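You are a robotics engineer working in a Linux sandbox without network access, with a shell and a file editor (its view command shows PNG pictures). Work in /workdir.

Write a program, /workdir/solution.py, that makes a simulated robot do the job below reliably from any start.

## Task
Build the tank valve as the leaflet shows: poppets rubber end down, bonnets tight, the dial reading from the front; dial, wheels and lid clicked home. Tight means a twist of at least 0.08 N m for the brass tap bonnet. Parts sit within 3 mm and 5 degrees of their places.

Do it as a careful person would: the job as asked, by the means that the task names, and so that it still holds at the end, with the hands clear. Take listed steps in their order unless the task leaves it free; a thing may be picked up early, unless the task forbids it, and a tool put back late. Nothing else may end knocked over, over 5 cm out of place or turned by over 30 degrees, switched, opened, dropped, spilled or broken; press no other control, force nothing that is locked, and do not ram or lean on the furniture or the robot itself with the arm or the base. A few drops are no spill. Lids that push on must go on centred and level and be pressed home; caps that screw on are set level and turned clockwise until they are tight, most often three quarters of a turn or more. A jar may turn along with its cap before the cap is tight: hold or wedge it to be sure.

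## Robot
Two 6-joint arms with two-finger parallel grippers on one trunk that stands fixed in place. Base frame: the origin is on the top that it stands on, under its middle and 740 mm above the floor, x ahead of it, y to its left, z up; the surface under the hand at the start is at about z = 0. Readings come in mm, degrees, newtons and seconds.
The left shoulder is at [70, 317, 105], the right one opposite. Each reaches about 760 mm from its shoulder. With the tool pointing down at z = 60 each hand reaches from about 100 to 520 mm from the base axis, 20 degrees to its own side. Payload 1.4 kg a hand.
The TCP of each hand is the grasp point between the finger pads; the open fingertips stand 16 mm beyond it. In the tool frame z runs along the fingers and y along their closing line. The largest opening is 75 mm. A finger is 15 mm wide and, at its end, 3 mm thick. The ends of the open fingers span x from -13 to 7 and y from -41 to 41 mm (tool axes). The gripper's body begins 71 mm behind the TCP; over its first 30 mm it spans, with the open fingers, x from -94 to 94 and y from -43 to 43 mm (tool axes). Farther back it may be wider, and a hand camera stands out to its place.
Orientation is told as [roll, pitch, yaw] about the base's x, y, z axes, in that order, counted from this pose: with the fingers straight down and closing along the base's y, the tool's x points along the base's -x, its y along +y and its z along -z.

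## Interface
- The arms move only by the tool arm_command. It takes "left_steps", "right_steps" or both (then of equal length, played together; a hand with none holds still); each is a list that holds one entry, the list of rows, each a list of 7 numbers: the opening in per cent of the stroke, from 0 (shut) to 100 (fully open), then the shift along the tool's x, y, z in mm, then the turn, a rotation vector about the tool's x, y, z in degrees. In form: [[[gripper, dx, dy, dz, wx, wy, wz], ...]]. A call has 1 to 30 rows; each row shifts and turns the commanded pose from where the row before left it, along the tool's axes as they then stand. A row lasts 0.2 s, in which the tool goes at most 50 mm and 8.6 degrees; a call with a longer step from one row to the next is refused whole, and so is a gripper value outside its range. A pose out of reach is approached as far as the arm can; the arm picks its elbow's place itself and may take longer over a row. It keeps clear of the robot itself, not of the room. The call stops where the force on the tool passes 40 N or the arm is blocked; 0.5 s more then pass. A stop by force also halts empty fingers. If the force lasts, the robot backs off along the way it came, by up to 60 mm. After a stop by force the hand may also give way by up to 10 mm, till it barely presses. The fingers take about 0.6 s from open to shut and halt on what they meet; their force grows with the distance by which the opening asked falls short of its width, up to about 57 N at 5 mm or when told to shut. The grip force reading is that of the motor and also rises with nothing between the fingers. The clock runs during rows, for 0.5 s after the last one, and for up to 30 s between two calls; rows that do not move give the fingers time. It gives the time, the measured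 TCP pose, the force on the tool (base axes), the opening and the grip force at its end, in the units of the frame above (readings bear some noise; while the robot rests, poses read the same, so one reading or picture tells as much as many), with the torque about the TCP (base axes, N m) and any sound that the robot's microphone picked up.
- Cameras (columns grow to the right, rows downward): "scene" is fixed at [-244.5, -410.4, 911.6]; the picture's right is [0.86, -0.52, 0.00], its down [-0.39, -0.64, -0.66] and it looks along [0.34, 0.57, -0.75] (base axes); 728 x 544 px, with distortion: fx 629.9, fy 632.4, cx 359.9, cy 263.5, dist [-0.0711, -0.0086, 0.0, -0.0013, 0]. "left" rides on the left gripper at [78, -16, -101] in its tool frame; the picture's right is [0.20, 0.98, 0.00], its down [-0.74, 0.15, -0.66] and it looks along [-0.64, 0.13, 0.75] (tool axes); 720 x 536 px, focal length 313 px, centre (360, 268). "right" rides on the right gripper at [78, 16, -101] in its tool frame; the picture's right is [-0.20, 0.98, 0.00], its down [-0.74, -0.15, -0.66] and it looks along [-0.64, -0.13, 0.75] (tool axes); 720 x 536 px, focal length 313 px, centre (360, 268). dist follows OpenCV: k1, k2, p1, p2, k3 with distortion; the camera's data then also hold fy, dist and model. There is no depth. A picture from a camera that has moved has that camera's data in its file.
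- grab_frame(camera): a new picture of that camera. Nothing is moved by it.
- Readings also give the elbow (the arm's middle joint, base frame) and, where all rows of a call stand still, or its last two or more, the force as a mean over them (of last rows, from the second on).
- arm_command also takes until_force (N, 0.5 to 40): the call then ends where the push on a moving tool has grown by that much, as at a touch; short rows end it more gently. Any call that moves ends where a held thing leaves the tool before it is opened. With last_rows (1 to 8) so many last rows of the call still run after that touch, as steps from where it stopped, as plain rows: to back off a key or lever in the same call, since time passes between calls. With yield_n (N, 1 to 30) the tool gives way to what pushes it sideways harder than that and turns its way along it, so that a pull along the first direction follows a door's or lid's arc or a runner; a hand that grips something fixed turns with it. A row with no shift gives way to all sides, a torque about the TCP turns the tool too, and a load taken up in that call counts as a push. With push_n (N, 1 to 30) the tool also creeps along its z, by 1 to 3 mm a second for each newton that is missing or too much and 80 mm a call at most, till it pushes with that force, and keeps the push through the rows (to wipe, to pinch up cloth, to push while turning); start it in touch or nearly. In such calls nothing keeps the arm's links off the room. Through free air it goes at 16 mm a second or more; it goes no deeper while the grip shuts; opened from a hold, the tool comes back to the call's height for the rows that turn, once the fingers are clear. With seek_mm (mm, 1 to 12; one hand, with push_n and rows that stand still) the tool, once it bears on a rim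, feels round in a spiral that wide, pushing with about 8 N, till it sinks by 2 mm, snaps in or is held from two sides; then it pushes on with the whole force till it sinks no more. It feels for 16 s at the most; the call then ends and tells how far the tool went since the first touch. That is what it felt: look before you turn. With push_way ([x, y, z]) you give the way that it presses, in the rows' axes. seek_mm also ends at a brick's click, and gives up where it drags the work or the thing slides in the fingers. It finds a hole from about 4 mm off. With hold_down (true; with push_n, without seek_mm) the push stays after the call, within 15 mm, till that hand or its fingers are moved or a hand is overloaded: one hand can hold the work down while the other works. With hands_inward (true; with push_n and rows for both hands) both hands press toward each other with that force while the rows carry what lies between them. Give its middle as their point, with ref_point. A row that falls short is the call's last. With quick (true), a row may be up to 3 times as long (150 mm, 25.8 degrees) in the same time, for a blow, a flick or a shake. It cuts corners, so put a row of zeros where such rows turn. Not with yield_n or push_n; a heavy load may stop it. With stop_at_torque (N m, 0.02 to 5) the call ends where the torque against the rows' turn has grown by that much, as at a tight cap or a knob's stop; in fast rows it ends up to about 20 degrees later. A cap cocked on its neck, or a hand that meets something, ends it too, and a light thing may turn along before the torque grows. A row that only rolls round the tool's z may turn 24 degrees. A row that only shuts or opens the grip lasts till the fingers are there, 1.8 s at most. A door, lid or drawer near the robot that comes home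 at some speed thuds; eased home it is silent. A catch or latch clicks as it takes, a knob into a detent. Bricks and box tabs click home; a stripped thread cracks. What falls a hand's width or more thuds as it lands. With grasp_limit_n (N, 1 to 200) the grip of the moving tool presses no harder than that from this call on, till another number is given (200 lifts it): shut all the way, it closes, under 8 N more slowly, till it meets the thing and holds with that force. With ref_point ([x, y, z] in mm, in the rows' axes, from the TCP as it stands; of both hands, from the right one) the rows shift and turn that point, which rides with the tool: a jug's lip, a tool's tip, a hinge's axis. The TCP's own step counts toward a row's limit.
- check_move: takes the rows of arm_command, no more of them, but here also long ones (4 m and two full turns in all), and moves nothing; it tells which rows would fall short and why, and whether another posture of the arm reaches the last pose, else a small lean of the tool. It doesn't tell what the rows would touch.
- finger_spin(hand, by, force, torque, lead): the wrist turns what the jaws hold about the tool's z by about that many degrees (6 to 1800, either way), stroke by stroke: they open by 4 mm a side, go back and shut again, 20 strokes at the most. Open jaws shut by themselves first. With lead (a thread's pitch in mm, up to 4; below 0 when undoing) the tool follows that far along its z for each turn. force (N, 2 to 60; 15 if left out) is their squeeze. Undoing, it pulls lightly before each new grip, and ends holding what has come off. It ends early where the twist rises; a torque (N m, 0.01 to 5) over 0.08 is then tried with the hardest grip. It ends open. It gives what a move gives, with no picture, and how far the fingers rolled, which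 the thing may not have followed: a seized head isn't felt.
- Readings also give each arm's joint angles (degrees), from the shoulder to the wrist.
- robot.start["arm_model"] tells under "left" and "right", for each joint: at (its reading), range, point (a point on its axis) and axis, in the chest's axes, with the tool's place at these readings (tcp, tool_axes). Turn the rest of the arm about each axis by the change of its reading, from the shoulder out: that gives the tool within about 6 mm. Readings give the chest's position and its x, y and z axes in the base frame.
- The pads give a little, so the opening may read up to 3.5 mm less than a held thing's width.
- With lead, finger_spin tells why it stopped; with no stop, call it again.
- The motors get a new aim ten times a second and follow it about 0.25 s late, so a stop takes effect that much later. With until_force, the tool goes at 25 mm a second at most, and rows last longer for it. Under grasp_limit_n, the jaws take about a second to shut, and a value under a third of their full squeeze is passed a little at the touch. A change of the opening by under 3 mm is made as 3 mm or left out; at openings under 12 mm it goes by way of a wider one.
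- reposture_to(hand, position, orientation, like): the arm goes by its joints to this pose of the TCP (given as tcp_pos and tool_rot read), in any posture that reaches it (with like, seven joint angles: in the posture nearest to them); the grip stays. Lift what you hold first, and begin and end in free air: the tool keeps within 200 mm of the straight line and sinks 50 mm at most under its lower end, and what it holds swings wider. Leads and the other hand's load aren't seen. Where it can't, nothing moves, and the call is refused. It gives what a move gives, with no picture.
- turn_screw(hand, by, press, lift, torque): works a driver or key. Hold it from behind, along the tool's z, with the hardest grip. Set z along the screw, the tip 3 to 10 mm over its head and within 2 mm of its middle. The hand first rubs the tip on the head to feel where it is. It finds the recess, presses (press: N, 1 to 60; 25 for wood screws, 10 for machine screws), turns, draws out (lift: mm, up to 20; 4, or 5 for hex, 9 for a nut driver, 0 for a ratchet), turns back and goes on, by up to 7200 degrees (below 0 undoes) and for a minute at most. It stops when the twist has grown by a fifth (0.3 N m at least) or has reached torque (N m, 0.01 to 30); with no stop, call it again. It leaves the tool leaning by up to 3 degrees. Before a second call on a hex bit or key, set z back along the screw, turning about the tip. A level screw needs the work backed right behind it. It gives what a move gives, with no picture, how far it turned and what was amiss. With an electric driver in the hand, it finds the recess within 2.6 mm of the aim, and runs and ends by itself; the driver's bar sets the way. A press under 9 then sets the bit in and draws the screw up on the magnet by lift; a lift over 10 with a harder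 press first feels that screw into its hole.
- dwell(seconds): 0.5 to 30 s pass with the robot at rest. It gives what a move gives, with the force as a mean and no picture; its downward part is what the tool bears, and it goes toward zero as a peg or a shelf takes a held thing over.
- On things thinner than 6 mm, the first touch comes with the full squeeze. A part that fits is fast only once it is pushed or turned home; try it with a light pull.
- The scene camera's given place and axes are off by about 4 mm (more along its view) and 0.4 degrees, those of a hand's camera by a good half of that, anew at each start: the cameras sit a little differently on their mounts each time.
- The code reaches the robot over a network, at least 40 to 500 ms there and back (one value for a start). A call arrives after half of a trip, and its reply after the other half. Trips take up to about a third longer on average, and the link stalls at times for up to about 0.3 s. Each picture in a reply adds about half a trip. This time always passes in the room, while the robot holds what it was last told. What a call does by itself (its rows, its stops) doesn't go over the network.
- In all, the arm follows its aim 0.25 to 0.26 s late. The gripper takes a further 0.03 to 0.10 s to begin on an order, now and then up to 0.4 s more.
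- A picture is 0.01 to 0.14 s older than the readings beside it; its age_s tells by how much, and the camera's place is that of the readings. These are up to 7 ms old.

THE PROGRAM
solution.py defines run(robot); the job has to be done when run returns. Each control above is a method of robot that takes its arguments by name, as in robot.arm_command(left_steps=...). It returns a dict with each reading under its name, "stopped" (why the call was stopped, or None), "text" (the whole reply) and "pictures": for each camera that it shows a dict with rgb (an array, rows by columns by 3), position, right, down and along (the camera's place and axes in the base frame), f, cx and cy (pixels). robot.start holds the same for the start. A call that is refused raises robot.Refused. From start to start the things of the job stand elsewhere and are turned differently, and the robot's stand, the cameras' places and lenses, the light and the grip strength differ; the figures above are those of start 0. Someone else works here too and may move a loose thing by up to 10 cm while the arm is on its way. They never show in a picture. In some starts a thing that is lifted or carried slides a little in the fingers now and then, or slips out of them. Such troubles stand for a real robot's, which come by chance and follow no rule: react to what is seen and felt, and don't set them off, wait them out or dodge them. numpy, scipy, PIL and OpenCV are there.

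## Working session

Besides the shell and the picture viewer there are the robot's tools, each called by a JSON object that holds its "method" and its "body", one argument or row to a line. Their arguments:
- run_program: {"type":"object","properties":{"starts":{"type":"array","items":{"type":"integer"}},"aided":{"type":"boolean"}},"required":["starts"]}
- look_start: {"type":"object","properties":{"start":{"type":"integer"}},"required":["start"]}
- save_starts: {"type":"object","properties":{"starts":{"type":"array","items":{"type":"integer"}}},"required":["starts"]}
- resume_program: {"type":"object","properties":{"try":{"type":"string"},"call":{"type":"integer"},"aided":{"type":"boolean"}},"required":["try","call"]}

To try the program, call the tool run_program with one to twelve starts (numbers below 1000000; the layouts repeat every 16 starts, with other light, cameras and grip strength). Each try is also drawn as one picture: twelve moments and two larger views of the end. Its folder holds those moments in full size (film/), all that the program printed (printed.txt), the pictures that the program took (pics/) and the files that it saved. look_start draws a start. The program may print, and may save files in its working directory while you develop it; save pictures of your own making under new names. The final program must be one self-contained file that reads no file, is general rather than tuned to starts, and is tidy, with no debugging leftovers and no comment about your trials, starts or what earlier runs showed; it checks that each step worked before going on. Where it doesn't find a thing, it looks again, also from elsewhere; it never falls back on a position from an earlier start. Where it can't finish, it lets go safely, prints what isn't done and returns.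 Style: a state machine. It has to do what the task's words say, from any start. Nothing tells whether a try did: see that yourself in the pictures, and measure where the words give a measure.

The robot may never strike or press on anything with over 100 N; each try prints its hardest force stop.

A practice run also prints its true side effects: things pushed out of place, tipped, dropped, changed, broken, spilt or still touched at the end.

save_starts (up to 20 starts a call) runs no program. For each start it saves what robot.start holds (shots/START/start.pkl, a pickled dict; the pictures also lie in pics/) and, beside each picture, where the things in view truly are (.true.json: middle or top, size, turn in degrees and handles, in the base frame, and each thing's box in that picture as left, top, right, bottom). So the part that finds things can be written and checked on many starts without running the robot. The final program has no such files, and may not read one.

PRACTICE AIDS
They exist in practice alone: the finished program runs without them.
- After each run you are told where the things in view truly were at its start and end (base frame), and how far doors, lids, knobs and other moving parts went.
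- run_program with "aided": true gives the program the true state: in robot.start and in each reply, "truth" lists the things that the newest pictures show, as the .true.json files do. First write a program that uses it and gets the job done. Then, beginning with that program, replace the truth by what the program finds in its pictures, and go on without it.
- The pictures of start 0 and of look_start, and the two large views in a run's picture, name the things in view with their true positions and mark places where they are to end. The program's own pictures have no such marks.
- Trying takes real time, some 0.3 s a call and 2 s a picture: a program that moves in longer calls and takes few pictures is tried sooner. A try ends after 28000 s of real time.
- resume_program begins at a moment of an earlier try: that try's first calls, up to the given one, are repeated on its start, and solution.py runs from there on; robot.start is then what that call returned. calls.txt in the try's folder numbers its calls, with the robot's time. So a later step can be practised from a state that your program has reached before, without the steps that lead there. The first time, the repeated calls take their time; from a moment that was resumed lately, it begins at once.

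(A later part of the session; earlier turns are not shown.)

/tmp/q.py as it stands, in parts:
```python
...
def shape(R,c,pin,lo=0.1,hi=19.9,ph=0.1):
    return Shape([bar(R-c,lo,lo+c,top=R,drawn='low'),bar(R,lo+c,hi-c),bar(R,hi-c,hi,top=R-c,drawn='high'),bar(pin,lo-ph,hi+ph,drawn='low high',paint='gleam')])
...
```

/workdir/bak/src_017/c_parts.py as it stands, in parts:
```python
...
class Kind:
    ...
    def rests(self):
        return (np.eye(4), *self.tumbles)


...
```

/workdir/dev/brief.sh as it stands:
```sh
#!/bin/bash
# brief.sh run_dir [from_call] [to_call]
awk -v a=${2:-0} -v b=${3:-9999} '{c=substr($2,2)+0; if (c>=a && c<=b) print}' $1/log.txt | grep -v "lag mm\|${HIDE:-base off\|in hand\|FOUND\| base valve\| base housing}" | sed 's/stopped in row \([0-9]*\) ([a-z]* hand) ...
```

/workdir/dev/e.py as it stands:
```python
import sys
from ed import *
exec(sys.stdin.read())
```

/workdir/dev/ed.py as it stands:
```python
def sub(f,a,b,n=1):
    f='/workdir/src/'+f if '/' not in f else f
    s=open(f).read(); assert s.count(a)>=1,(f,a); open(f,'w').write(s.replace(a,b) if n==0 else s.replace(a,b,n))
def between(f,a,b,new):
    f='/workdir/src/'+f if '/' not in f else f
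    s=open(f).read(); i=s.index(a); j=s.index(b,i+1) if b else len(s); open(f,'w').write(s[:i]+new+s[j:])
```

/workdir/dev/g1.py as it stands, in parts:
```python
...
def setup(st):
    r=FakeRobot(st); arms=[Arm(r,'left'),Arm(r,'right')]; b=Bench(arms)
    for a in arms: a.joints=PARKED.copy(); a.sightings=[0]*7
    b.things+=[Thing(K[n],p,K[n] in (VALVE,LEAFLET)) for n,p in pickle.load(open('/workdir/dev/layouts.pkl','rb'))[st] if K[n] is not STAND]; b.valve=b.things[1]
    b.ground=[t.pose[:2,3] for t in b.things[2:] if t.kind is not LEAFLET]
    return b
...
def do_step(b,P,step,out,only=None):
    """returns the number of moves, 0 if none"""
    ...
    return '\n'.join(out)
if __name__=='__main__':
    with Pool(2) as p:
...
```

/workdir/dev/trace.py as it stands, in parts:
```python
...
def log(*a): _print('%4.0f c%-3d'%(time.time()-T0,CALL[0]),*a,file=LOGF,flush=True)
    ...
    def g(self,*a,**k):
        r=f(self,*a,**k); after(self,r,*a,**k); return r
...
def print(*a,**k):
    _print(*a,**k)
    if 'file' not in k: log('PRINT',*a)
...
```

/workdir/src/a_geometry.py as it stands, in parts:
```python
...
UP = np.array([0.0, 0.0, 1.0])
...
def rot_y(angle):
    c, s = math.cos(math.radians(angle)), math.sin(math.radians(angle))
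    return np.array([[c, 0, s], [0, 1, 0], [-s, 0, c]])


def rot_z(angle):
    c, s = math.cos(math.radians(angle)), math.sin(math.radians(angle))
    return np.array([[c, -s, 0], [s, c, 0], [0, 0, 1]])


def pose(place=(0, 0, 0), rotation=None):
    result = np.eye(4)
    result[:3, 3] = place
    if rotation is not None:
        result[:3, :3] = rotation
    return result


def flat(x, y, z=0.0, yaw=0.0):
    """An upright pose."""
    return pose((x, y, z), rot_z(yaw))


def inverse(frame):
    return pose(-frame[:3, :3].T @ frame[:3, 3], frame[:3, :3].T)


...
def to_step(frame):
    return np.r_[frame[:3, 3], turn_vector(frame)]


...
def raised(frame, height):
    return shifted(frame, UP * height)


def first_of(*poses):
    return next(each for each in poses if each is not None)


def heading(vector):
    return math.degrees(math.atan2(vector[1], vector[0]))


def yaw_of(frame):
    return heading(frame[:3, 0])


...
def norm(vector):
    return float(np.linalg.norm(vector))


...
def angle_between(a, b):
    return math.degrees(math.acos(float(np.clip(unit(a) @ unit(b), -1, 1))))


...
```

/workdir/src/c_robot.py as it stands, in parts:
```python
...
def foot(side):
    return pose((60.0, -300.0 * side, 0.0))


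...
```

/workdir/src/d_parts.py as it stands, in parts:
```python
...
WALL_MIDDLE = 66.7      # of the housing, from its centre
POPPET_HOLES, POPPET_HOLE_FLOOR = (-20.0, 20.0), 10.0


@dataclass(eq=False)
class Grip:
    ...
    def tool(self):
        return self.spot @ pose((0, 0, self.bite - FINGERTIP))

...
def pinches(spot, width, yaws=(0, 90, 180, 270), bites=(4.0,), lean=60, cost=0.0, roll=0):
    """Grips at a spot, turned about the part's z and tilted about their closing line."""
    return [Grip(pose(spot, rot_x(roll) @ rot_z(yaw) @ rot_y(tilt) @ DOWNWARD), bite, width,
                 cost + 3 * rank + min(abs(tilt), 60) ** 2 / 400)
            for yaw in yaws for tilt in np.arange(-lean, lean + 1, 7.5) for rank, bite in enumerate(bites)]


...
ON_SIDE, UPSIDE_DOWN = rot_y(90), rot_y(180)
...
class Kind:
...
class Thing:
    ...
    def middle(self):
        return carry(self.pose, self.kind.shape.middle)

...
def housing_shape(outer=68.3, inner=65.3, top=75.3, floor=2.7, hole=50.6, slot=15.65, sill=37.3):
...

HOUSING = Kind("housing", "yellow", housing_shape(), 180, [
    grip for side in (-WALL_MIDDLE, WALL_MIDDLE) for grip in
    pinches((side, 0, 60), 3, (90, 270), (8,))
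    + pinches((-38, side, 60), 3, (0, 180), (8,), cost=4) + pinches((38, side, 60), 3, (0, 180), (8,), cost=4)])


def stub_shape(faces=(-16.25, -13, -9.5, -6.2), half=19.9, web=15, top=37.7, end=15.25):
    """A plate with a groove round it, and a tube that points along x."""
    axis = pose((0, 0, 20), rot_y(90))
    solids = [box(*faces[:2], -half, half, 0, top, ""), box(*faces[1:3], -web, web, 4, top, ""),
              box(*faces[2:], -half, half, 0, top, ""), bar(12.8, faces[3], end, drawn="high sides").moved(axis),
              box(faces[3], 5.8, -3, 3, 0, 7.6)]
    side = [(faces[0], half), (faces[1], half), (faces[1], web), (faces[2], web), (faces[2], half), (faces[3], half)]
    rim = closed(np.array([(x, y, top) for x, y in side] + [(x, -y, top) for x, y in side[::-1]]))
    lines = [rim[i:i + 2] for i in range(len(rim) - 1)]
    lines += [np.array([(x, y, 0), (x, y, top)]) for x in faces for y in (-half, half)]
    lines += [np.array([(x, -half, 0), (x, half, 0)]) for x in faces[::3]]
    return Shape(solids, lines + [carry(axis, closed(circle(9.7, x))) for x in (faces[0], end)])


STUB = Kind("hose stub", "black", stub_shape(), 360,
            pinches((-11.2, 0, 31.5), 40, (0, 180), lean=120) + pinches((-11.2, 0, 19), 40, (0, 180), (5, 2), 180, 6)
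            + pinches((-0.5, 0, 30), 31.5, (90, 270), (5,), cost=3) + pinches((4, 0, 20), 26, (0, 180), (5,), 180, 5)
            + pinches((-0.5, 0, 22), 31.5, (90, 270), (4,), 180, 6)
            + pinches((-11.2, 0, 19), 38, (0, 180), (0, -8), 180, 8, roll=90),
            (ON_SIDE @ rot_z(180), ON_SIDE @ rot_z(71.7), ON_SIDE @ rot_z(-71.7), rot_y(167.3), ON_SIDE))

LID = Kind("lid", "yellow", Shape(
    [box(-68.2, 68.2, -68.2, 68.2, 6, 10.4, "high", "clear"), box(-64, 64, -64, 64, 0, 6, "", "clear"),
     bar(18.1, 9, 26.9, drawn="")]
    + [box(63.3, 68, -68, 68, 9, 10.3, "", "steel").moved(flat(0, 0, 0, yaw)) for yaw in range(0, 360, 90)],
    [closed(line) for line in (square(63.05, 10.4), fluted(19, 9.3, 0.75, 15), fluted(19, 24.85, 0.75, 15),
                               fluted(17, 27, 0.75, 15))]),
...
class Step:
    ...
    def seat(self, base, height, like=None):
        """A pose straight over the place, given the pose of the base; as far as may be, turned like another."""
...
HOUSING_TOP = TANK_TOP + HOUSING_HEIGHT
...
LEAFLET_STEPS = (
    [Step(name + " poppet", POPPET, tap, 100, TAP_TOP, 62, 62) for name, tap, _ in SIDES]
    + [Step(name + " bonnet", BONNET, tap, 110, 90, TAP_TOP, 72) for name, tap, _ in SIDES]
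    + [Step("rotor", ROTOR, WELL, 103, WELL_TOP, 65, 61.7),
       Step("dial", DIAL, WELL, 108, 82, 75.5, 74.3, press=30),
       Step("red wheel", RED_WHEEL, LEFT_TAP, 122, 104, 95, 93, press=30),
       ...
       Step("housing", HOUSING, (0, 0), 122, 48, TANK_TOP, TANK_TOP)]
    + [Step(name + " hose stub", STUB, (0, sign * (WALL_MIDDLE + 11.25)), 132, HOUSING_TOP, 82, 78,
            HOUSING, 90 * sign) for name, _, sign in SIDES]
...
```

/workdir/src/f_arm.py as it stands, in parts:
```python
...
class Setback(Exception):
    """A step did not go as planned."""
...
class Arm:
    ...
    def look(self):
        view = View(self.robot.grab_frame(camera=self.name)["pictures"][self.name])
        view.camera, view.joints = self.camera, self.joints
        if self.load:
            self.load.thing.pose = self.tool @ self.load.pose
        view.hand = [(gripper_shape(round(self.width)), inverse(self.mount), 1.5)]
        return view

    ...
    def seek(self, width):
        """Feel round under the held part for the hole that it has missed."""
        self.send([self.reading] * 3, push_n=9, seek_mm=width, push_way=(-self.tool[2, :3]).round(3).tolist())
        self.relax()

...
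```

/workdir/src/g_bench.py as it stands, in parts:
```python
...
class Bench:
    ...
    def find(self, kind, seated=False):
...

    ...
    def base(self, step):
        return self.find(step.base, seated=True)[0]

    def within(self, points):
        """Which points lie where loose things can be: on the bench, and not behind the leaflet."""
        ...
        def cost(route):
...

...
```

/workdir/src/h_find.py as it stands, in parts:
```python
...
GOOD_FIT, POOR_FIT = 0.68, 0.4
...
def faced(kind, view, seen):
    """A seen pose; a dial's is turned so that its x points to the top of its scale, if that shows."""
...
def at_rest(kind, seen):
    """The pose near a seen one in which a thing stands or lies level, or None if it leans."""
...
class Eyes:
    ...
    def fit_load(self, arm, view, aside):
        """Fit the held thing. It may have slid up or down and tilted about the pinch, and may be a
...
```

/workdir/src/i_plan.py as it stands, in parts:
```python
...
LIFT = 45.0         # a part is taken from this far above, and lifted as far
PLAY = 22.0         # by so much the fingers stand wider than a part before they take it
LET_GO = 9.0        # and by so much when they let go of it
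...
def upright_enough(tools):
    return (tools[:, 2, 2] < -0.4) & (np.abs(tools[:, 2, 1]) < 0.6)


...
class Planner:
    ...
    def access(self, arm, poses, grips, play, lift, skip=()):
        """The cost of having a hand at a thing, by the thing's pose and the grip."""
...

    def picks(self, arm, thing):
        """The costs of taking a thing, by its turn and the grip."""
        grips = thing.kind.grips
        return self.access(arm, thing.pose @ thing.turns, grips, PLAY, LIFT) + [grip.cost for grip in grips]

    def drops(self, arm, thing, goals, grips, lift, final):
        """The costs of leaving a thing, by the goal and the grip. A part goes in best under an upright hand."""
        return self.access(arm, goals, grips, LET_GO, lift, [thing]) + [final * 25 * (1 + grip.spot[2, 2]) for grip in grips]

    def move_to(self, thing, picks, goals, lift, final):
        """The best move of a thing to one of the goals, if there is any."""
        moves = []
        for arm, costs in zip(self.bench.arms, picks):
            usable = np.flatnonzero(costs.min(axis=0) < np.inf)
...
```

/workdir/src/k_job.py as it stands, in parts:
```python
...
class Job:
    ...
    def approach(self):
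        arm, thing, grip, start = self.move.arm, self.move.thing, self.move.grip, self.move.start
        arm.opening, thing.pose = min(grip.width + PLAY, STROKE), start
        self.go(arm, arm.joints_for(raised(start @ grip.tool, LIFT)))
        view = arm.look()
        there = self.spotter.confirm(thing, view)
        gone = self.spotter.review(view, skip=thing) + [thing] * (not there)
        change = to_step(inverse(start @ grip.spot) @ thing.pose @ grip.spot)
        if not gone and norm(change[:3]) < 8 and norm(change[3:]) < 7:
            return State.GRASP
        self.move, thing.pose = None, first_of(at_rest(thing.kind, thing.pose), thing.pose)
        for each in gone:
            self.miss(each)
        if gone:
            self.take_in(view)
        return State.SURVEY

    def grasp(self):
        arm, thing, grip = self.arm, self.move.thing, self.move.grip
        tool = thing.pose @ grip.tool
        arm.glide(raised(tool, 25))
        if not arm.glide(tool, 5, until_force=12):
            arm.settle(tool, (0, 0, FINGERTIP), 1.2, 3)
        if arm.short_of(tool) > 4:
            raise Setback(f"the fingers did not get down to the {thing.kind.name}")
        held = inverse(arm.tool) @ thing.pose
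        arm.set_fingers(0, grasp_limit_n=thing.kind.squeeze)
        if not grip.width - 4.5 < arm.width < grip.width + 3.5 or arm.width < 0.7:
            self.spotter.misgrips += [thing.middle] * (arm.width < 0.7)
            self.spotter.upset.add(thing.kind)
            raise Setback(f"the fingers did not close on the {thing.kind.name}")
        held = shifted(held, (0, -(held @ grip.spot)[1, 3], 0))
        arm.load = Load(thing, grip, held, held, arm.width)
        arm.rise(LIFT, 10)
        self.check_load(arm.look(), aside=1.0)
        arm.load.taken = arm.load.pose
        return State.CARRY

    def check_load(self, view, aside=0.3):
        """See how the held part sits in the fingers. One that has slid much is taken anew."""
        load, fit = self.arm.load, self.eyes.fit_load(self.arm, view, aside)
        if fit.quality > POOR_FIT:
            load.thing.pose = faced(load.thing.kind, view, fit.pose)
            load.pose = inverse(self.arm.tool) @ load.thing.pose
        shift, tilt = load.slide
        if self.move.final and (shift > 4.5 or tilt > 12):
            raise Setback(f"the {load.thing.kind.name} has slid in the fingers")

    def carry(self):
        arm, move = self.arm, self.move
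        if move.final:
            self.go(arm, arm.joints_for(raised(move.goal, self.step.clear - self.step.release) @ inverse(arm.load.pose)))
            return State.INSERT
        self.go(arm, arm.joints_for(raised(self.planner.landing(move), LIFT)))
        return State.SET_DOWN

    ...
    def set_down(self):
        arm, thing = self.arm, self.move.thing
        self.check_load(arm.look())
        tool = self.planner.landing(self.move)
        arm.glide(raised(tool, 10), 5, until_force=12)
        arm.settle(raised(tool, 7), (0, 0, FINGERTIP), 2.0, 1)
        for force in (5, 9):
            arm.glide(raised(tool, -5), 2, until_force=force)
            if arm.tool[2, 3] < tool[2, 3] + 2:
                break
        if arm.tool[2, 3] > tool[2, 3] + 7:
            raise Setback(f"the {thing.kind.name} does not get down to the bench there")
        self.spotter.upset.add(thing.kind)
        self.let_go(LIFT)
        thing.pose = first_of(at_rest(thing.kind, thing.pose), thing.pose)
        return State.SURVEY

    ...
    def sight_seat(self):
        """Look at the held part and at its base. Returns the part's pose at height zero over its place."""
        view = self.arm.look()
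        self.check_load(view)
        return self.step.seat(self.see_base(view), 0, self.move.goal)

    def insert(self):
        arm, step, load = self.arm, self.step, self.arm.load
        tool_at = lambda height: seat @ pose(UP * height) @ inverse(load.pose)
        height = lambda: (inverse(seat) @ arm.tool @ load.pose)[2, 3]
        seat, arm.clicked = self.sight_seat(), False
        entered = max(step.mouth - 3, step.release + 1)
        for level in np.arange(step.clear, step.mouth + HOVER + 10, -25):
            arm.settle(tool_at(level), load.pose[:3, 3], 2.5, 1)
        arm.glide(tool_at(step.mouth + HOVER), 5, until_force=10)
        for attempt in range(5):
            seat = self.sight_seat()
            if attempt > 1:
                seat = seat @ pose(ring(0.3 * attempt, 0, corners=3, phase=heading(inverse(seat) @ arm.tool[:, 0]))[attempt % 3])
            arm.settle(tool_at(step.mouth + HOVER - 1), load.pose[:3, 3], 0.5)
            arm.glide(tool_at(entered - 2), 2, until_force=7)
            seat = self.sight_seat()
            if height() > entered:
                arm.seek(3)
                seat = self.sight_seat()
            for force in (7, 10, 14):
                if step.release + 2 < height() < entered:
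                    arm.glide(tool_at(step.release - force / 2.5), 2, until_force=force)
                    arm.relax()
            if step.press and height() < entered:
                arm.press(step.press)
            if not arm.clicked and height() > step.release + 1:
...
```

View /workdir/v/a.png

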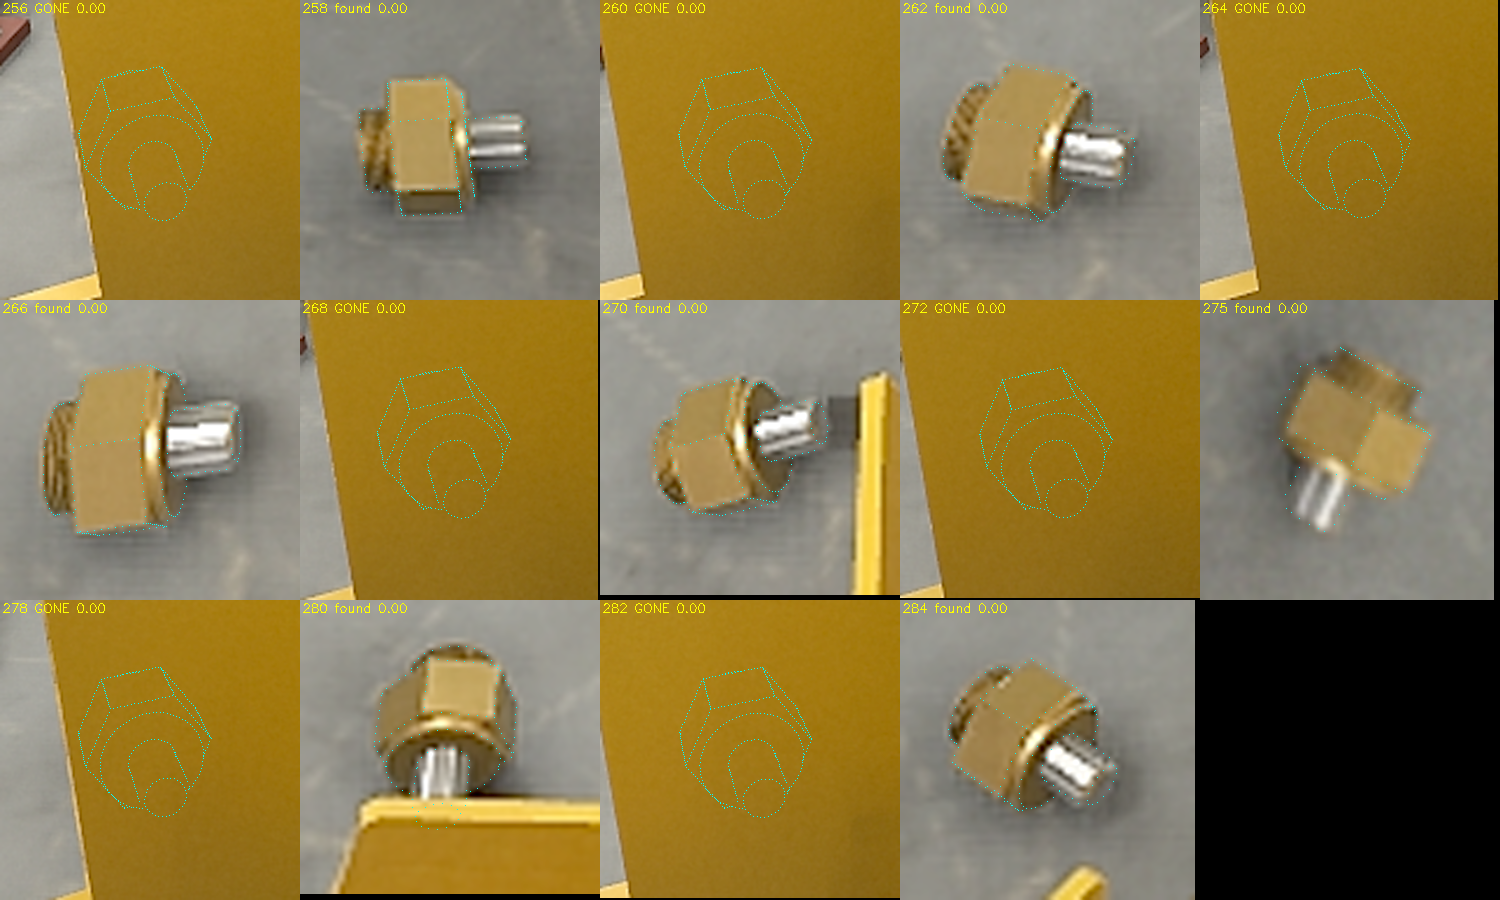

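```bash
cd /workdir && cat > dev/st4.py <<'E'
"""per insertion: the sequence of heights / offsets and seeks"""
import re,sys,glob,collections
rows=collections.defaultdict(list)
for d in sorted(sum([glob.glob(f'/workdir/runs/{a}_*') for a in sys.argv[1:]],[])):
    cur=None
    for l in open(d+'/log.txt'):
        m=re.search(r'MOVE (.*?) (left|right) cost.*?tilt (\d+)/(\d+)',l)
        if m: kind=m.group(1).split()[-1]; tilt=m.group(4)
        w=l.split()
        if len(w)==3 and w[2].isupper():
            if w[2]=='INSERT': cur=[d[-3:]+w[1],'t'+tilt]; rows[kind].append(cur); continue
            if cur is not None: cur.append(w[2][:3]); cur=None
        if cur is None: continue
        if 'seek_mm' in l:
            t=l.split('w ',1)[-1]; k='sank' if 'sank' in t or 'sunk' in t else re.sub(r'^[\d. ]*','',t.strip())[:int(__import__('os').environ.get('N',40))]
            cur.append('SEEK<'+k+'>')
        elif 'over seat' in l:
            v=[float(x) for x in re.findall(r'-?\d+\.\d*',l.split('over seat')[1])]; cur.append('%.0f'%v[2])
        elif 'snap' in l: cur.append('*')
for k,v in rows.items():
    print(k)
    for r in v:
        if __import__('os').environ.get('ALL') or len(r)>8 or r[-1]!='REL': print('   ',*r)
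E
grep -h seek_mm runs/021*/log.txt | sed 's/.* w [0-9.]* //' | sed 's/[0-9.-]\+/N/g' | cut -c1-260 | sort | uniq -c | sort -rn | head; ALL=1 N=0 python3 dev/st4.py 021 | cut -c1-150
```

```text
     15 the right tool went since the first touch: [N, N, N]
     12 the left tool went since the first touch: [N, N, N]
      9 the left tool went since the first touch: [N, N, N] stopped in row N (left hand): it sank and bears again, or is held from two sides; the commanded pose is now the measured one
      7 the right tool went since the first touch: [N, N, N] stopped in row N (right hand): it sank and bears again, or is held from two sides; the commanded pose is now the measured one
      1 the right tool went since the first touch: [N, N, N] heard: snap stopped in row N (right hand): it sank and bears again, or is held from two sides; the commanded pose is now the measured one
poppet
    130c50 t8 101 81 72 REL
    130c70 t8 101 81 73 REL
    131c50 t0 100 80 73 REL
    131c76 t0 101 80 72 REL
    133c52 t0 101 81 76 SEEK<sank> 61 REL
    133c92 t0 100 82 72 REL
    136c50 t8 100 80 72 REL
    136c69 t8 102 80 74 SEEK<> 61 REL
    137c49 t8 100 80 74 REL
    137c75 t8 100 80 71 REL
    142c49 t0 101 80 73 REL
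    142c69 t0 102 80 73 REL
bonnet
    130c90 t15 109 93 86 REL
    130c172 t15 110 93 90 SEEK<> 90 90 92 86 REL
    131c99 t22 111 92 90 SEEK<> 90 90 90 86 REL
    131c199 t52 110 91 85 REL
    133c113 t0 111 94 90 SEEK<> 90 90 92 86 REL
    133c224 t45 108 94 90 SEEK<> 90 90 90 89 SEEK<sank> REC
    136c93 t8 110 92 91 SEEK<sank> 76 REL
    136c178 t52 109 94 90 SEEK<> 89 89 89 88 SEEK<sank> 76 REL
    137c96 t23 109 94 90 SEEK<> 91 91 90 84 REL
    137c196 t45 111 95 85 REL
    142c90 t0 110 94 90 SEEK<> 85 REL
    142c179 t52 112 92 90 SEEK<> 89 88 88 81 REL
rotor
    130c268 t15 103 76 73 SEEK<sank> 62 REL
    131c278 t0 104 76 73 SEEK<sank> 63 REL
    136c284 t0 100 76 74 SEEK<sank> REC
    136c311 t0 104 76 67 REL
    137c290 t0 103 75 70 SEEK<> 62 REL
    142c273 t0 105 75 73 SEEK<> 65 REL
dial
    130c288 t8 111 85 83 SEEK<sank> 78 * REL
    131c299 t23 108 84 82 SEEK<sank> 76 * REL
    136c329 t0 108 86 83 SEEK<sank> 76 * REL
    137c310 t8 110 85 78 * REL
    142c296 t23 109 85 82 SEEK<sank> 76 * REL
wheel
    130c320 t15 122 108 104 SEEK<> 104 104 104 98 * REL
    130c362 t23 122 106 104 SEEK<> 105 105 105 102 SEEK<sank> 94 * REL
    131c332 t8 123 106 104 SEEK<> 103 103 103 99 * REL
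    131c362 t0 122 106 104 SEEK<sank> 94 * REL
    136c359 t8 124 106 102 SEEK<> 94 * REL
    136c409 t52 123 108 103 SEEK<sank> 91 REL
    137c350 t8 122 106 102 SEEK<> 94 * REL
    137c377 t15 121 108 104 SEEK<> 104 104 103 100 * REL
    142c317 t0 122 108 103 SEEK<> 103 103 105 99 * REL
    142c349 t8 122 107 100 * REL
housing
    130c397 t15 118 53 43 REL
    131c382 t15 122 52 44 REL
    136c431 t15 123 51 44 REL
    137c411 t15 119 50 44 REL
    142c370 t15 124 53 42 REL
stub
    130c419 t23 132 120 117 SEEK<sank> 79 REL
    130c455 t15 132 119 116 SEEK<sank> 78 REL
    131c406 t15 132 120 116 SEEK<> 113 113 117 111 REL
    131c438 t8 132 118 116 SEEK<> 116 116 118 111 REL
    136c454 t23 132 120 112 REL
    136c474 t15 132 117 116 SEEK<> 116 116 117 111 REL
    137c431 t23 133 118 118 SEEK<> 116 116 116 109 REL
    137c477 t45 132 121 111 REL
    142c395 t7 132 118 116 SEEK<> 115 116 118 110 REL
    142c440 t7 132 120 109 REL
lid
    130c478 t22 131 120 116 SEEK<> 110 * REL
    131c473 t22 133 117 115 SEEK<> 113 113 114 112 * REL
    136c509 t15 138 114 115 SEEK<> 110 * REL
    137c500 t15 132 119 116 SEEK<> 110 * REL
    142c460 t37 134 118 116 SEEK<sank> 110 * REL
```

```bash
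cd /workdir && grep -h "PRESS\|ALIGN\|check dial" runs/021*/log.txt | cut -c1-110; n=$(grep "PRESS" runs/021_start136/log.txt | head -1 | awk '{print substr($2,2)}'); W=150 dev/brief.sh runs/021_start136 $((n-12)) $((n+12)) | cut -c1-130
```

```text
 490 c302    check dial q0.91 157 at [293.2 -98.9  80.9] tilt 1.0 yaw 4.1
 490 c302 ALIGN
 499 c311    check dial q0.96 180 at [293.4 -99.2  81.9] tilt 1.4 yaw 1.9
 452 c315    check dial q0.96 182 at [293.8 -97.8  82. ] tilt 0.6 yaw 4.3
 452 c315 ALIGN
 460 c324    check dial q0.97 180 at [294.  -98.2  81.6] tilt 0.4 yaw 0.9
 535 c342    check dial q0.89 180 at [293.5   0.   82.1] tilt 0.3 yaw 4.9
 535 c342 ALIGN
 540 c350    check dial q0.91 181 at [293.5   0.   82. ] tilt 0.3 yaw 1.2
 494 c322    check dial q0.97 165 at [293.6  -0.5  82. ] tilt 0.4 yaw 4.1
 494 c322 ALIGN
 503 c333    check dial q0.96 180 at [294.   -0.6  81.8] tilt 1.0 yaw 2.1
 503 c333 ALIGN
 508 c341    check dial q0.96 180 at [294.1  -0.6  81.8] tilt 1.0 yaw 0.9
 506 c309    check dial q0.95 182 at [ 293.7 -200.8   82.2] tilt 0.7 yaw 0.5
c0 FIND_VALVE
c2 arm l 11 t3 tcp [285.4, 300.5, 432.4] F [-0.3, -1.4, -1.1] w 15.3
c4 arm r 11 t7 tcp [285.0, -298.3, 431.3] F [0.3, 0.4, 1.6] w 15.3
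c5 valve q 0.54 [319.9 6.2 -0.8 -0.3 -0.1 3.2]
c5 valve q 0.77 [319.8 5.3 -1.7 -0.4 0.4 -0.2]
c5 CALIBRATE
c6 arm l 12 t14 tcp [344.8, 97.0, 161.5] F [1.2, 0.6, -0.2] w 15.3
c8 arm l 15 t19 tcp [218.6, 15.4, 153.0] F [0.8, -0.4, 0.7] w 15.3
c10 arm l 29 t27 tcp [253.5, 97.7, 182.1] F [-0.4, 0.3, -0.9] w 15.3
c12 arm l 8 t30 tcp [215.4, 10.5, 178.9] F [-0.6, 1.6, -0.1] w 15.3
```

```bash
cd /workdir && python3 dev/e.py <<'E'
between('k_job.py','    def check_load(self','    def carry(self):','''    def see_load(self, view, aside=0.3):
        """See how the held part sits in the fingers."""
        load, fit = self.arm.load, self.eyes.fit_load(self.arm, view, aside)
        if fit.quality > POOR_FIT:
            load.thing.pose = faced(load.thing.kind, view, fit.pose)
            load.pose = inverse(self.arm.tool) @ load.thing.pose

    def check_hold(self):
        """A part that has slid much on its way to the valve has to be taken anew."""
        shift, tilt = self.arm.load.slide
        if self.move.final and (shift > 4.5 or tilt > 12):
            raise Setback(f"the {self.move.thing.kind.name} has slid in the fingers")

''')
sub('k_job.py','''        self.check_load(arm.look(), aside=1.0)
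''','''        self.see_load(arm.look(), aside=1.0)
        self.check_hold()
''')
sub('k_job.py','''        self.check_load(arm.look())
''','''        self.see_load(arm.look())
''')
sub('k_job.py','''        self.check_load(view)
''','''        self.see_load(view)
''')
sub('k_job.py','''        entered = max(step.mouth - 3, step.release + 1)
''','''        self.check_hold()
        entered = max(step.mouth - 3, step.release + 1)
''')
sub('k_job.py','''            seat = self.sight_seat()
            if attempt > 1:''','''            seat = self.sight_seat()
            self.check_hold()
            if attempt > 1:''')
sub('k_job.py','arm.seek(3)','arm.seek(5)')
sub('k_job.py','''        self.move, thing.pose = None, first_of(at_rest(thing.kind, thing.pose), thing.pose)
''','''        self.planner.failed.append((arm, start @ grip.tool))
        self.move, thing.pose = None, first_of(at_rest(thing.kind, thing.pose), thing.pose)
''')
between('i_plan.py','    def picks(self','    def drops(self','''    def picks(self, arm, thing):
        """The costs of taking a thing, by its turn and the grip. The camera should see it from above it."""
        grips, poses = thing.kind.grips, thing.pose @ thing.turns
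        costs = self.access(arm, poses, grips, PLAY, LIFT) + [grip.cost for grip in grips]
        turns, usable = np.nonzero(costs < np.inf)
        if len(usable):
            eyes = raised(poses[turns] @ np.array([grips[index].tool for index in usable]) @ arm.mount, LIFT)[:, :3, 3]
            sights = np.linspace(thing.middle, eyes, 20, axis=1)[:, 3:]
            gaps = self.bench.gaps(np.concatenate([sights, np.zeros_like(sights[..., :1])], axis=2), [thing])
            costs[turns, usable] += np.interp(gaps, (3, 10), (40, 0))
        return costs

''')
E
cat > dev/g2.py <<'E'
"""g2.py kind n : random poses of a part on the bench, in a random layout; how many have no plan?"""
from g1 import *
def go(a):
    name,seed=a; rng=np.random.default_rng(seed); st=int(rng.choice([s for s in range(16) if s!=10])); b=setup(st); P=Planner(b)
    step=[s for s in LEAFLET_STEPS if s.kind.name==name][-1]
    for s in LEAFLET_STEPS[:LEAFLET_STEPS.index(step)]:
        t=b.find(s.kind)[0]; t.pose=s.seat(b.base(s).pose,s.home); t.seated=True
    t=b.find(step.kind)[0]; home=t.pose[:2,3]; rests=t.kind.rests
    while True:
        w=rng.integers(len(rests)); base=home if rng.random()<.6 else home+(b.valve.pose[:2,3]-home)*rng.random()
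        a=rng.uniform(0,6.28); p=base+rng.uniform(0,120)*np.array([math.cos(a),math.sin(a)])
        t.pose=flat(*p,0,rng.uniform(0,360))@rests[w]
        pts=carry(t.pose,t.kind.shape.skin)
        if b.within(t.middle) and t.middle[0]>0 and b.gaps(np.c_[pts,0*pts[:,0]][None],[t])[0]>float(os.environ.get('GAP',0.5)): break
    p0=t.middle.round(); y0=yaw_of(t.pose@inverse(rests[w])); gap=b.gaps(np.c_[pts,0*pts[:,0]][None],[t])[0]; out=[]; t0=time.time(); n=do_step(b,P,step,out,t)
    d=[round(norm(p0[:2]-foot(s)[:2,3])) for s in (-1,1)]
    return n,f'{name} seed {seed} lay {st} rest {w} at {p0[:2]} yaw {y0:.0f} feet {d} valve {norm(p0[:2]-b.valve.pose[:2,3]):.0f} gap {gap:.0f} {time.time()-t0:.0f}s '+(('\n'+'\n'.join(out)) if os.environ.get('V') else '')
if __name__=='__main__':
    if os.environ.get('V'): print(go((sys.argv[1],int(sys.argv[2])))[1]); sys.exit()
    with Pool(2) as p:
        for name in sys.argv[2:]:
            R=p.map(go,[(name,s) for s in range(int(sys.argv[1]))]); print(name,np.bincount([n for n,_ in R]))
            for n,o in R:
                if n==0: print('  ',o)
E
cd dev && time OMP_NUM_THREADS=1 python3 g2.py 60 poppet bonnet rotor dial "green wheel" housing "hose stub" lid 2>&1 | cut -c1-130
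```

```text
poppet [ 1 27 15 17]
   poppet seed 49 lay 0 rest 1 at [110. 462.] yaw -124 feet [170, 764] valve 295 gap 6 1s 
bonnet [ 2 48 10]
   bonnet seed 1 lay 7 rest 1 at [280. 177.] yaw 152 feet [252, 525] valve 279 gap 4 0s 
   bonnet seed 47 lay 1 rest 1 at [299. -59.] yaw -75 feet [431, 339] valve 241 gap 3 0s 
rotor [ 1 50  9]
   rotor seed 46 lay 7 rest 1 at [447.  31.] yaw -24 feet [471, 509] valve 185 gap 4 0s 
dial [ 0 15 18 27]
green wheel [ 2 31 25  2]
   green wheel seed 33 lay 14 rest 1 at [ 175. -225.] yaw -148 feet [537, 137] valve 143 gap 24 0s 
   green wheel seed 45 lay 14 rest 1 at [ 157. -305.] yaw -176 feet [613, 97] valve 190 gap 39 0s 
housing [ 0 60]
hose stub [ 1  9 17 30  3]
   hose stub seed 18 lay 14 rest 3 at [ 252. -311.] yaw 113 feet [640, 192] valve 127 gap 1 0s 
lid [ 0 59  1]
real	4m21.174s
user	8m2.056s
sys	0m5.434s
```

```bash
cd /workdir && python3 - <<'E'
import cv2,glob
f=sorted(glob.glob('shots/10/pics/*scene.png'))[0]; im=cv2.imread(f); cv2.imwrite('v/a.png',cv2.resize(im,None,fx=1.5,fy=1.5,interpolation=cv2.INTER_CUBIC))
E
cd dev; cat > g3.py <<'E'
from g1 import *
b=setup(10); P=Planner(b)
for t in b.things: print(t.kind.name,to_step(t.pose).round())
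for s in LEAFLET_STEPS:
    if s.kind in (HOUSING,STUB,LID):
        seat=s.seat(b.base(s).pose,s.release); goals=np.array([seat@x for x in s.kind.turns]); th=b.find(s.kind)
        for arm in b.arms:
            c=P.access(arm,goals,s.kind.grips,LET_GO,s.clear-s.release,th).min(0)
            print(s.title,arm.name,'goal grips',np.isfinite(c).sum(),'best %.1f'%c.min(),'picks',[(np.isfinite(p).sum(),p.min().round(1)) for p in [P.picks(arm,t) for t in th]])
    t=b.find(s.kind)[-1 if s.kind is not STUB else 0]
    if s.kind is not STUB: t.pose=s.seat(b.base(s).pose,s.home); t.seated=True
E
OMP_NUM_THREADS=1 python3 g3.py
```

```text
robot's stand [0. 0. 0. 0. 0. 0.]
valve [501. -85.   0.   0.   0.  90.]
leaflet [593. 238.   0.   0.   0.  86.]
poppet [ 372. -285.   10.    0.    0.  -28.]
poppet [ 408. -304.   10.    0.    0.  -28.]
rotor [ 254. -361.    0.   -0.   -0.  -95.]
housing [753.  14.   0.   0.   0. -81.]
hose stub [ 615. -125.    0.   -0.   -0. -141.]
hose stub [ 750. -116.    0.   -0.   -0. -120.]
bonnet [ 221. -121.    0.    0.    0.  -10.]
red wheel [318. -23.   0.   0.   0. 114.]
bonnet [ 122. -154.   11.   73.   67.  -73.]
green wheel [ 313. -101.    0.    0.    0.  157.]
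dial [109. -92.   0.   0.   0.  89.]
lid [221. 137.   0.   0.   0.  46.]
drilled block [ 390. -294.    0.    0.    0.  -28.]
housing left goal grips 12 best 7.4 picks [(np.int64(0), np.float64(inf))]
housing right goal grips 34 best 1.5 picks [(np.int64(0), np.float64(inf))]
left hose stub left goal grips 12 best 4.3 picks [(np.int64(0), np.float64(inf)), (np.int64(0), np.float64(inf))]
left hose stub right goal grips 20 best 0.8 picks [(np.int64(0), np.float64(inf)), (np.int64(0), np.float64(inf))]
right hose stub left goal grips 0 best inf picks [(np.int64(0), np.float64(inf)), (np.int64(0), np.float64(inf))]
right hose stub right goal grips 0 best inf picks [(np.int64(0), np.float64(inf)), (np.int64(0), np.float64(inf))]
lid left goal grips 64 best 7.4 picks [(np.int64(608), np.float64(1.3))]
lid right goal grips 184 best 0.3 picks [(np.int64(420), np.float64(2.0))]
```

View /workdir/v/a.png

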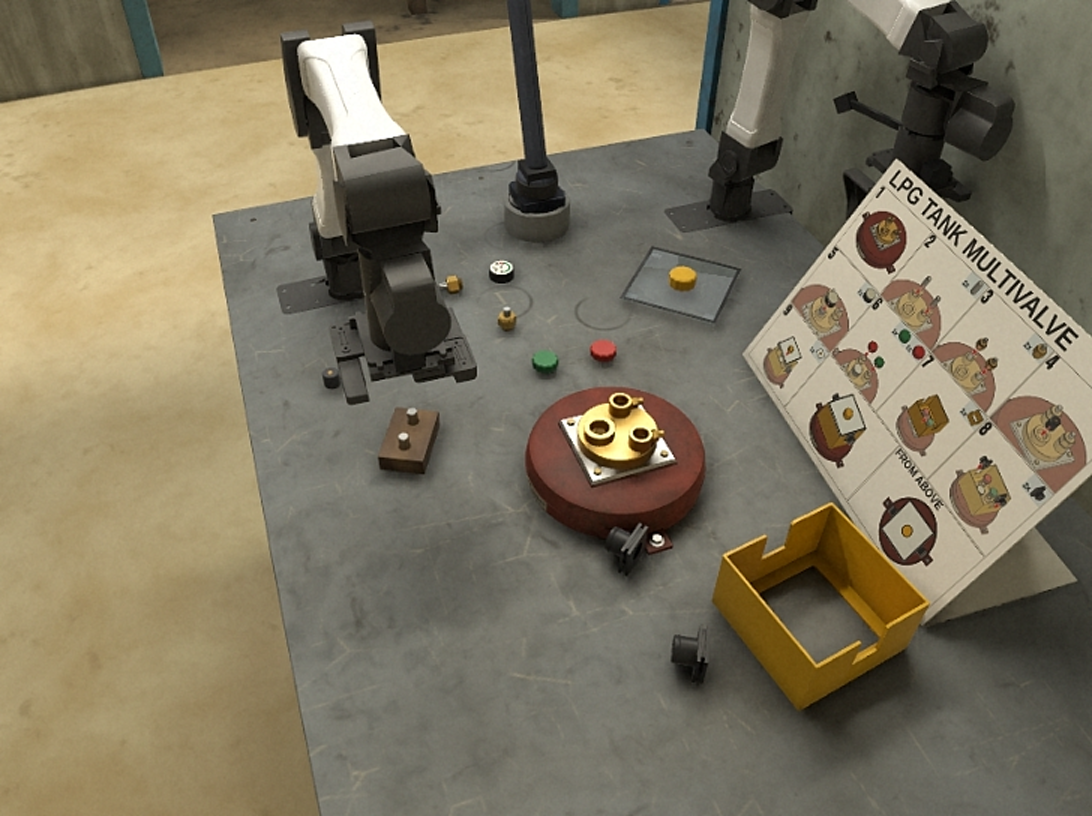

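```bash
cd /workdir && python3 dev/e.py <<'E'
between('d_parts.py','HOUSING = Kind(','def stub_shape','''HOUSING = Kind("housing", "yellow", housing_shape(), 180, [
    grip for side in (-WALL_MIDDLE, WALL_MIDDLE) for grip in
    pinches((side, 0, 60), 3, (90, 270), (8,))
    + [grip for x in (-38, 38) for grip in pinches((x, side, 60), 3, (0, 180), (8,), cost=4)]
    + [grip for y in (-30, -15, 15, 30) for grip in pinches((side, y, 66), 3, (90, 270), (6,), 67.5, ROUGH)]])


''')
between('d_parts.py','STUB = Kind(','LID = Kind(','''STUB = Kind("hose stub", "black", stub_shape(), 360,
            pinches((-11.2, 0, 33), 40, (0, 180), (4, 2), 120) + pinches((-11.2, 0, 19), 40, (0, 180), (5, 2), 180, 6)
            + pinches((-0.5, 0, 30), 31.5, (90, 270), (5,), cost=3) + pinches((4, 0, 20), 26, (0, 180), (5,), 180, 5)
            + pinches((-0.5, 0, 22), 31.5, (90, 270), (4,), 180, 6)
            + pinches((-11.2, 0, 19), 38, (0, 180), (0, -8), 180, 8, roll=90)
            + pinches((-0.5, -3.5, 22), 45, (135, 315), (5,), cost=ROUGH)
            + pinches((-0.5, 3.5, 22), 45, (45, 225), (5,), cost=ROUGH),
            (ON_SIDE @ rot_z(180), ON_SIDE @ rot_z(71.7), ON_SIDE @ rot_z(-71.7), rot_y(167.3), ON_SIDE))

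''')
sub('d_parts.py','''POPPET_HOLES, POPPET_HOLE_FLOOR = (-20.0, 20.0), 10.0
''','''POPPET_HOLES, POPPET_HOLE_FLOOR = (-20.0, 20.0), 10.0
ROUGH = 30.0            # the cost of a grip that will only do for moving a part about on the bench
''')
sub('d_parts.py','132, HOUSING_TOP, 82, 78,','132, HOUSING_TOP, 89, 78,')
sub('i_plan.py','''        return self.access(arm, goals, grips, LET_GO, lift, [thing]) + [final * 25 * (1 + grip.spot[2, 2]) for grip in grips]
''','''        costs = [25 * (1 + grip.spot[2, 2]) if grip.cost < ROUGH else np.inf for grip in grips] if final else 0
        return self.access(arm, goals, grips, LET_GO, lift, [thing]) + costs
''')
sub('i_plan.py','(tools[:, 2, 2] < -0.4)','(tools[:, 2, 2] < -0.35)')
E
cd dev; cat > g3.py <<'E'
from g1 import *
b=setup(10); P=Planner(b)
print([ (g.width,round(heading(g.tool[:3,1])),round(angle_between(g.tool[:3,2],-UP))) for g in STUB.grips if g.cost>=ROUGH][::6])
def pk(t): return [(arm.name,int(np.isfinite(p).sum()),float(p.min().round(1))) for arm in b.arms for p in [P.picks(arm,t)]]
for s in LEAFLET_STEPS:
    if s.kind is HOUSING: print('before housing: stubs',[pk(t) for t in b.find(STUB)])
    if s.kind in (HOUSING,STUB):
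        seat=s.seat(b.base(s).pose,s.release); goals=np.array([seat@x for x in s.kind.turns]); th=b.find(s.kind)
        print(s.title,'picks',[pk(t) for t in th])
        for arm in b.arms:
            c=P.drops(arm,th[0],goals,s.kind.grips,s.clear-s.release,True).min(0); g=s.kind.grips[c.argmin()]
            print('   ',arm.name,'goal grips',np.isfinite(c).sum(),'best %.1f'%c.min(),g.width,round(angle_between(g.tool[:3,2],-UP)))
    t=b.find(s.kind)[-1 if s.kind is not STUB else 0]
    if s.kind is not STUB: t.pose=s.seat(b.base(s).pose,s.home); t.seated=True
E
OMP_NUM_THREADS=1 python3 g3.py
```

```text
[(45, -135, 60), (45, -135, 15), (45, -135, 45), (45, 45, 38), (45, 45, 8), (45, 45, 52), (45, 135, 30), (45, 135, 15), (45, 135, 60), (45, -45, 23), (45, -45, 38)]
before housing: stubs [[('left', 0, inf), ('right', 0, inf)], [('left', 0, inf), ('right', 0, inf)]]
housing picks [[('left', 2, 70.1), ('right', 0, inf)]]
    left goal grips 12 best 14.7 3 45
    right goal grips 34 best 3.7 3 23
left hose stub picks [[('left', 0, inf), ('right', 0, inf)], [('left', 0, inf), ('right', 0, inf)]]
    left goal grips 16 best 9.3 31.5 38
    right goal grips 30 best 2.4 31.5 15
right hose stub picks [[('left', 0, inf), ('right', 0, inf)], [('left', 0, inf), ('right', 0, inf)]]
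    left goal grips 0 best inf 40 120
    right goal grips 3 best 14.2 40 38
```

```bash
cd /workdir; ls src dev bak runs | head -120; wc -l src/*.py; cp -r src bak/src_022
```

```text
bak:
src_015
src_017
src_018
src_0646

dev:
aided.py
ba0.pkl
ba0.py
ba1.pkl
ba1.py
ba2.pkl
ba2.py
ba3.pkl
ba3.py
ba4.pkl
ba4.py
ba5.py
ba6.pkl
ba6.py
brief.sh
build.sh
c1.py
c2.py
c3.py
c4.py
d0.py
d1.py
d10.py
d11.py
d12.py
d13.py
d14.py
d15.py
d16.py
d2.py
d3.py
d4.py
d5.py
d6.py
d7.py
d8.py
d9.py
dial1.py
dr.py
drop_exp.py
e.py
e1.py
e2.py
e3.py
e4.py
e5.py
e6.py
ed.py
err1.py
err2.py
err3.py
err4.py
exp1.py
f1.py
f2.py
f3.pkl
f3.py
g1.py
g2.py
g3.py
hyp.pkl
ih.py
ih2.py
ih3.py
inject.py
job0.py
k1.py
kin0.py
l1.py
l2.py
lag0.py
lag1.py
lag2.py
lay.py
layouts.pkl
lib.py
mklay.py
mont.py
p1.py
p2.pkl
p2.py
pv.py
r1.py
res.sh
s1.py
se1.py
se2.py
se3.py
self_exp.py
shapefit.py
show.py
sl1.py
sl2.py
st1.py
st2.py
st3.py
st4.py
sv.py
t1.py
tones.pkl
trace.py
vis0.py
vs.py
w1.py
x_core.py
x_kin.py
xl.py
z1.py
z2.py
z3.py
z4.py

runs:
   128 src/a_geometry.py
   155 src/b_shapes.py
   136 src/c_robot.py
   241 src/d_parts.py
   184 src/e_vision.py
   248 src/f_arm.py
   225 src/g_bench.py
   152 src/h_find.py
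   282 src/h_spot.py
   196 src/i_plan.py
    62 src/j_search.py
   452 src/k_job.py
  2461 total
```

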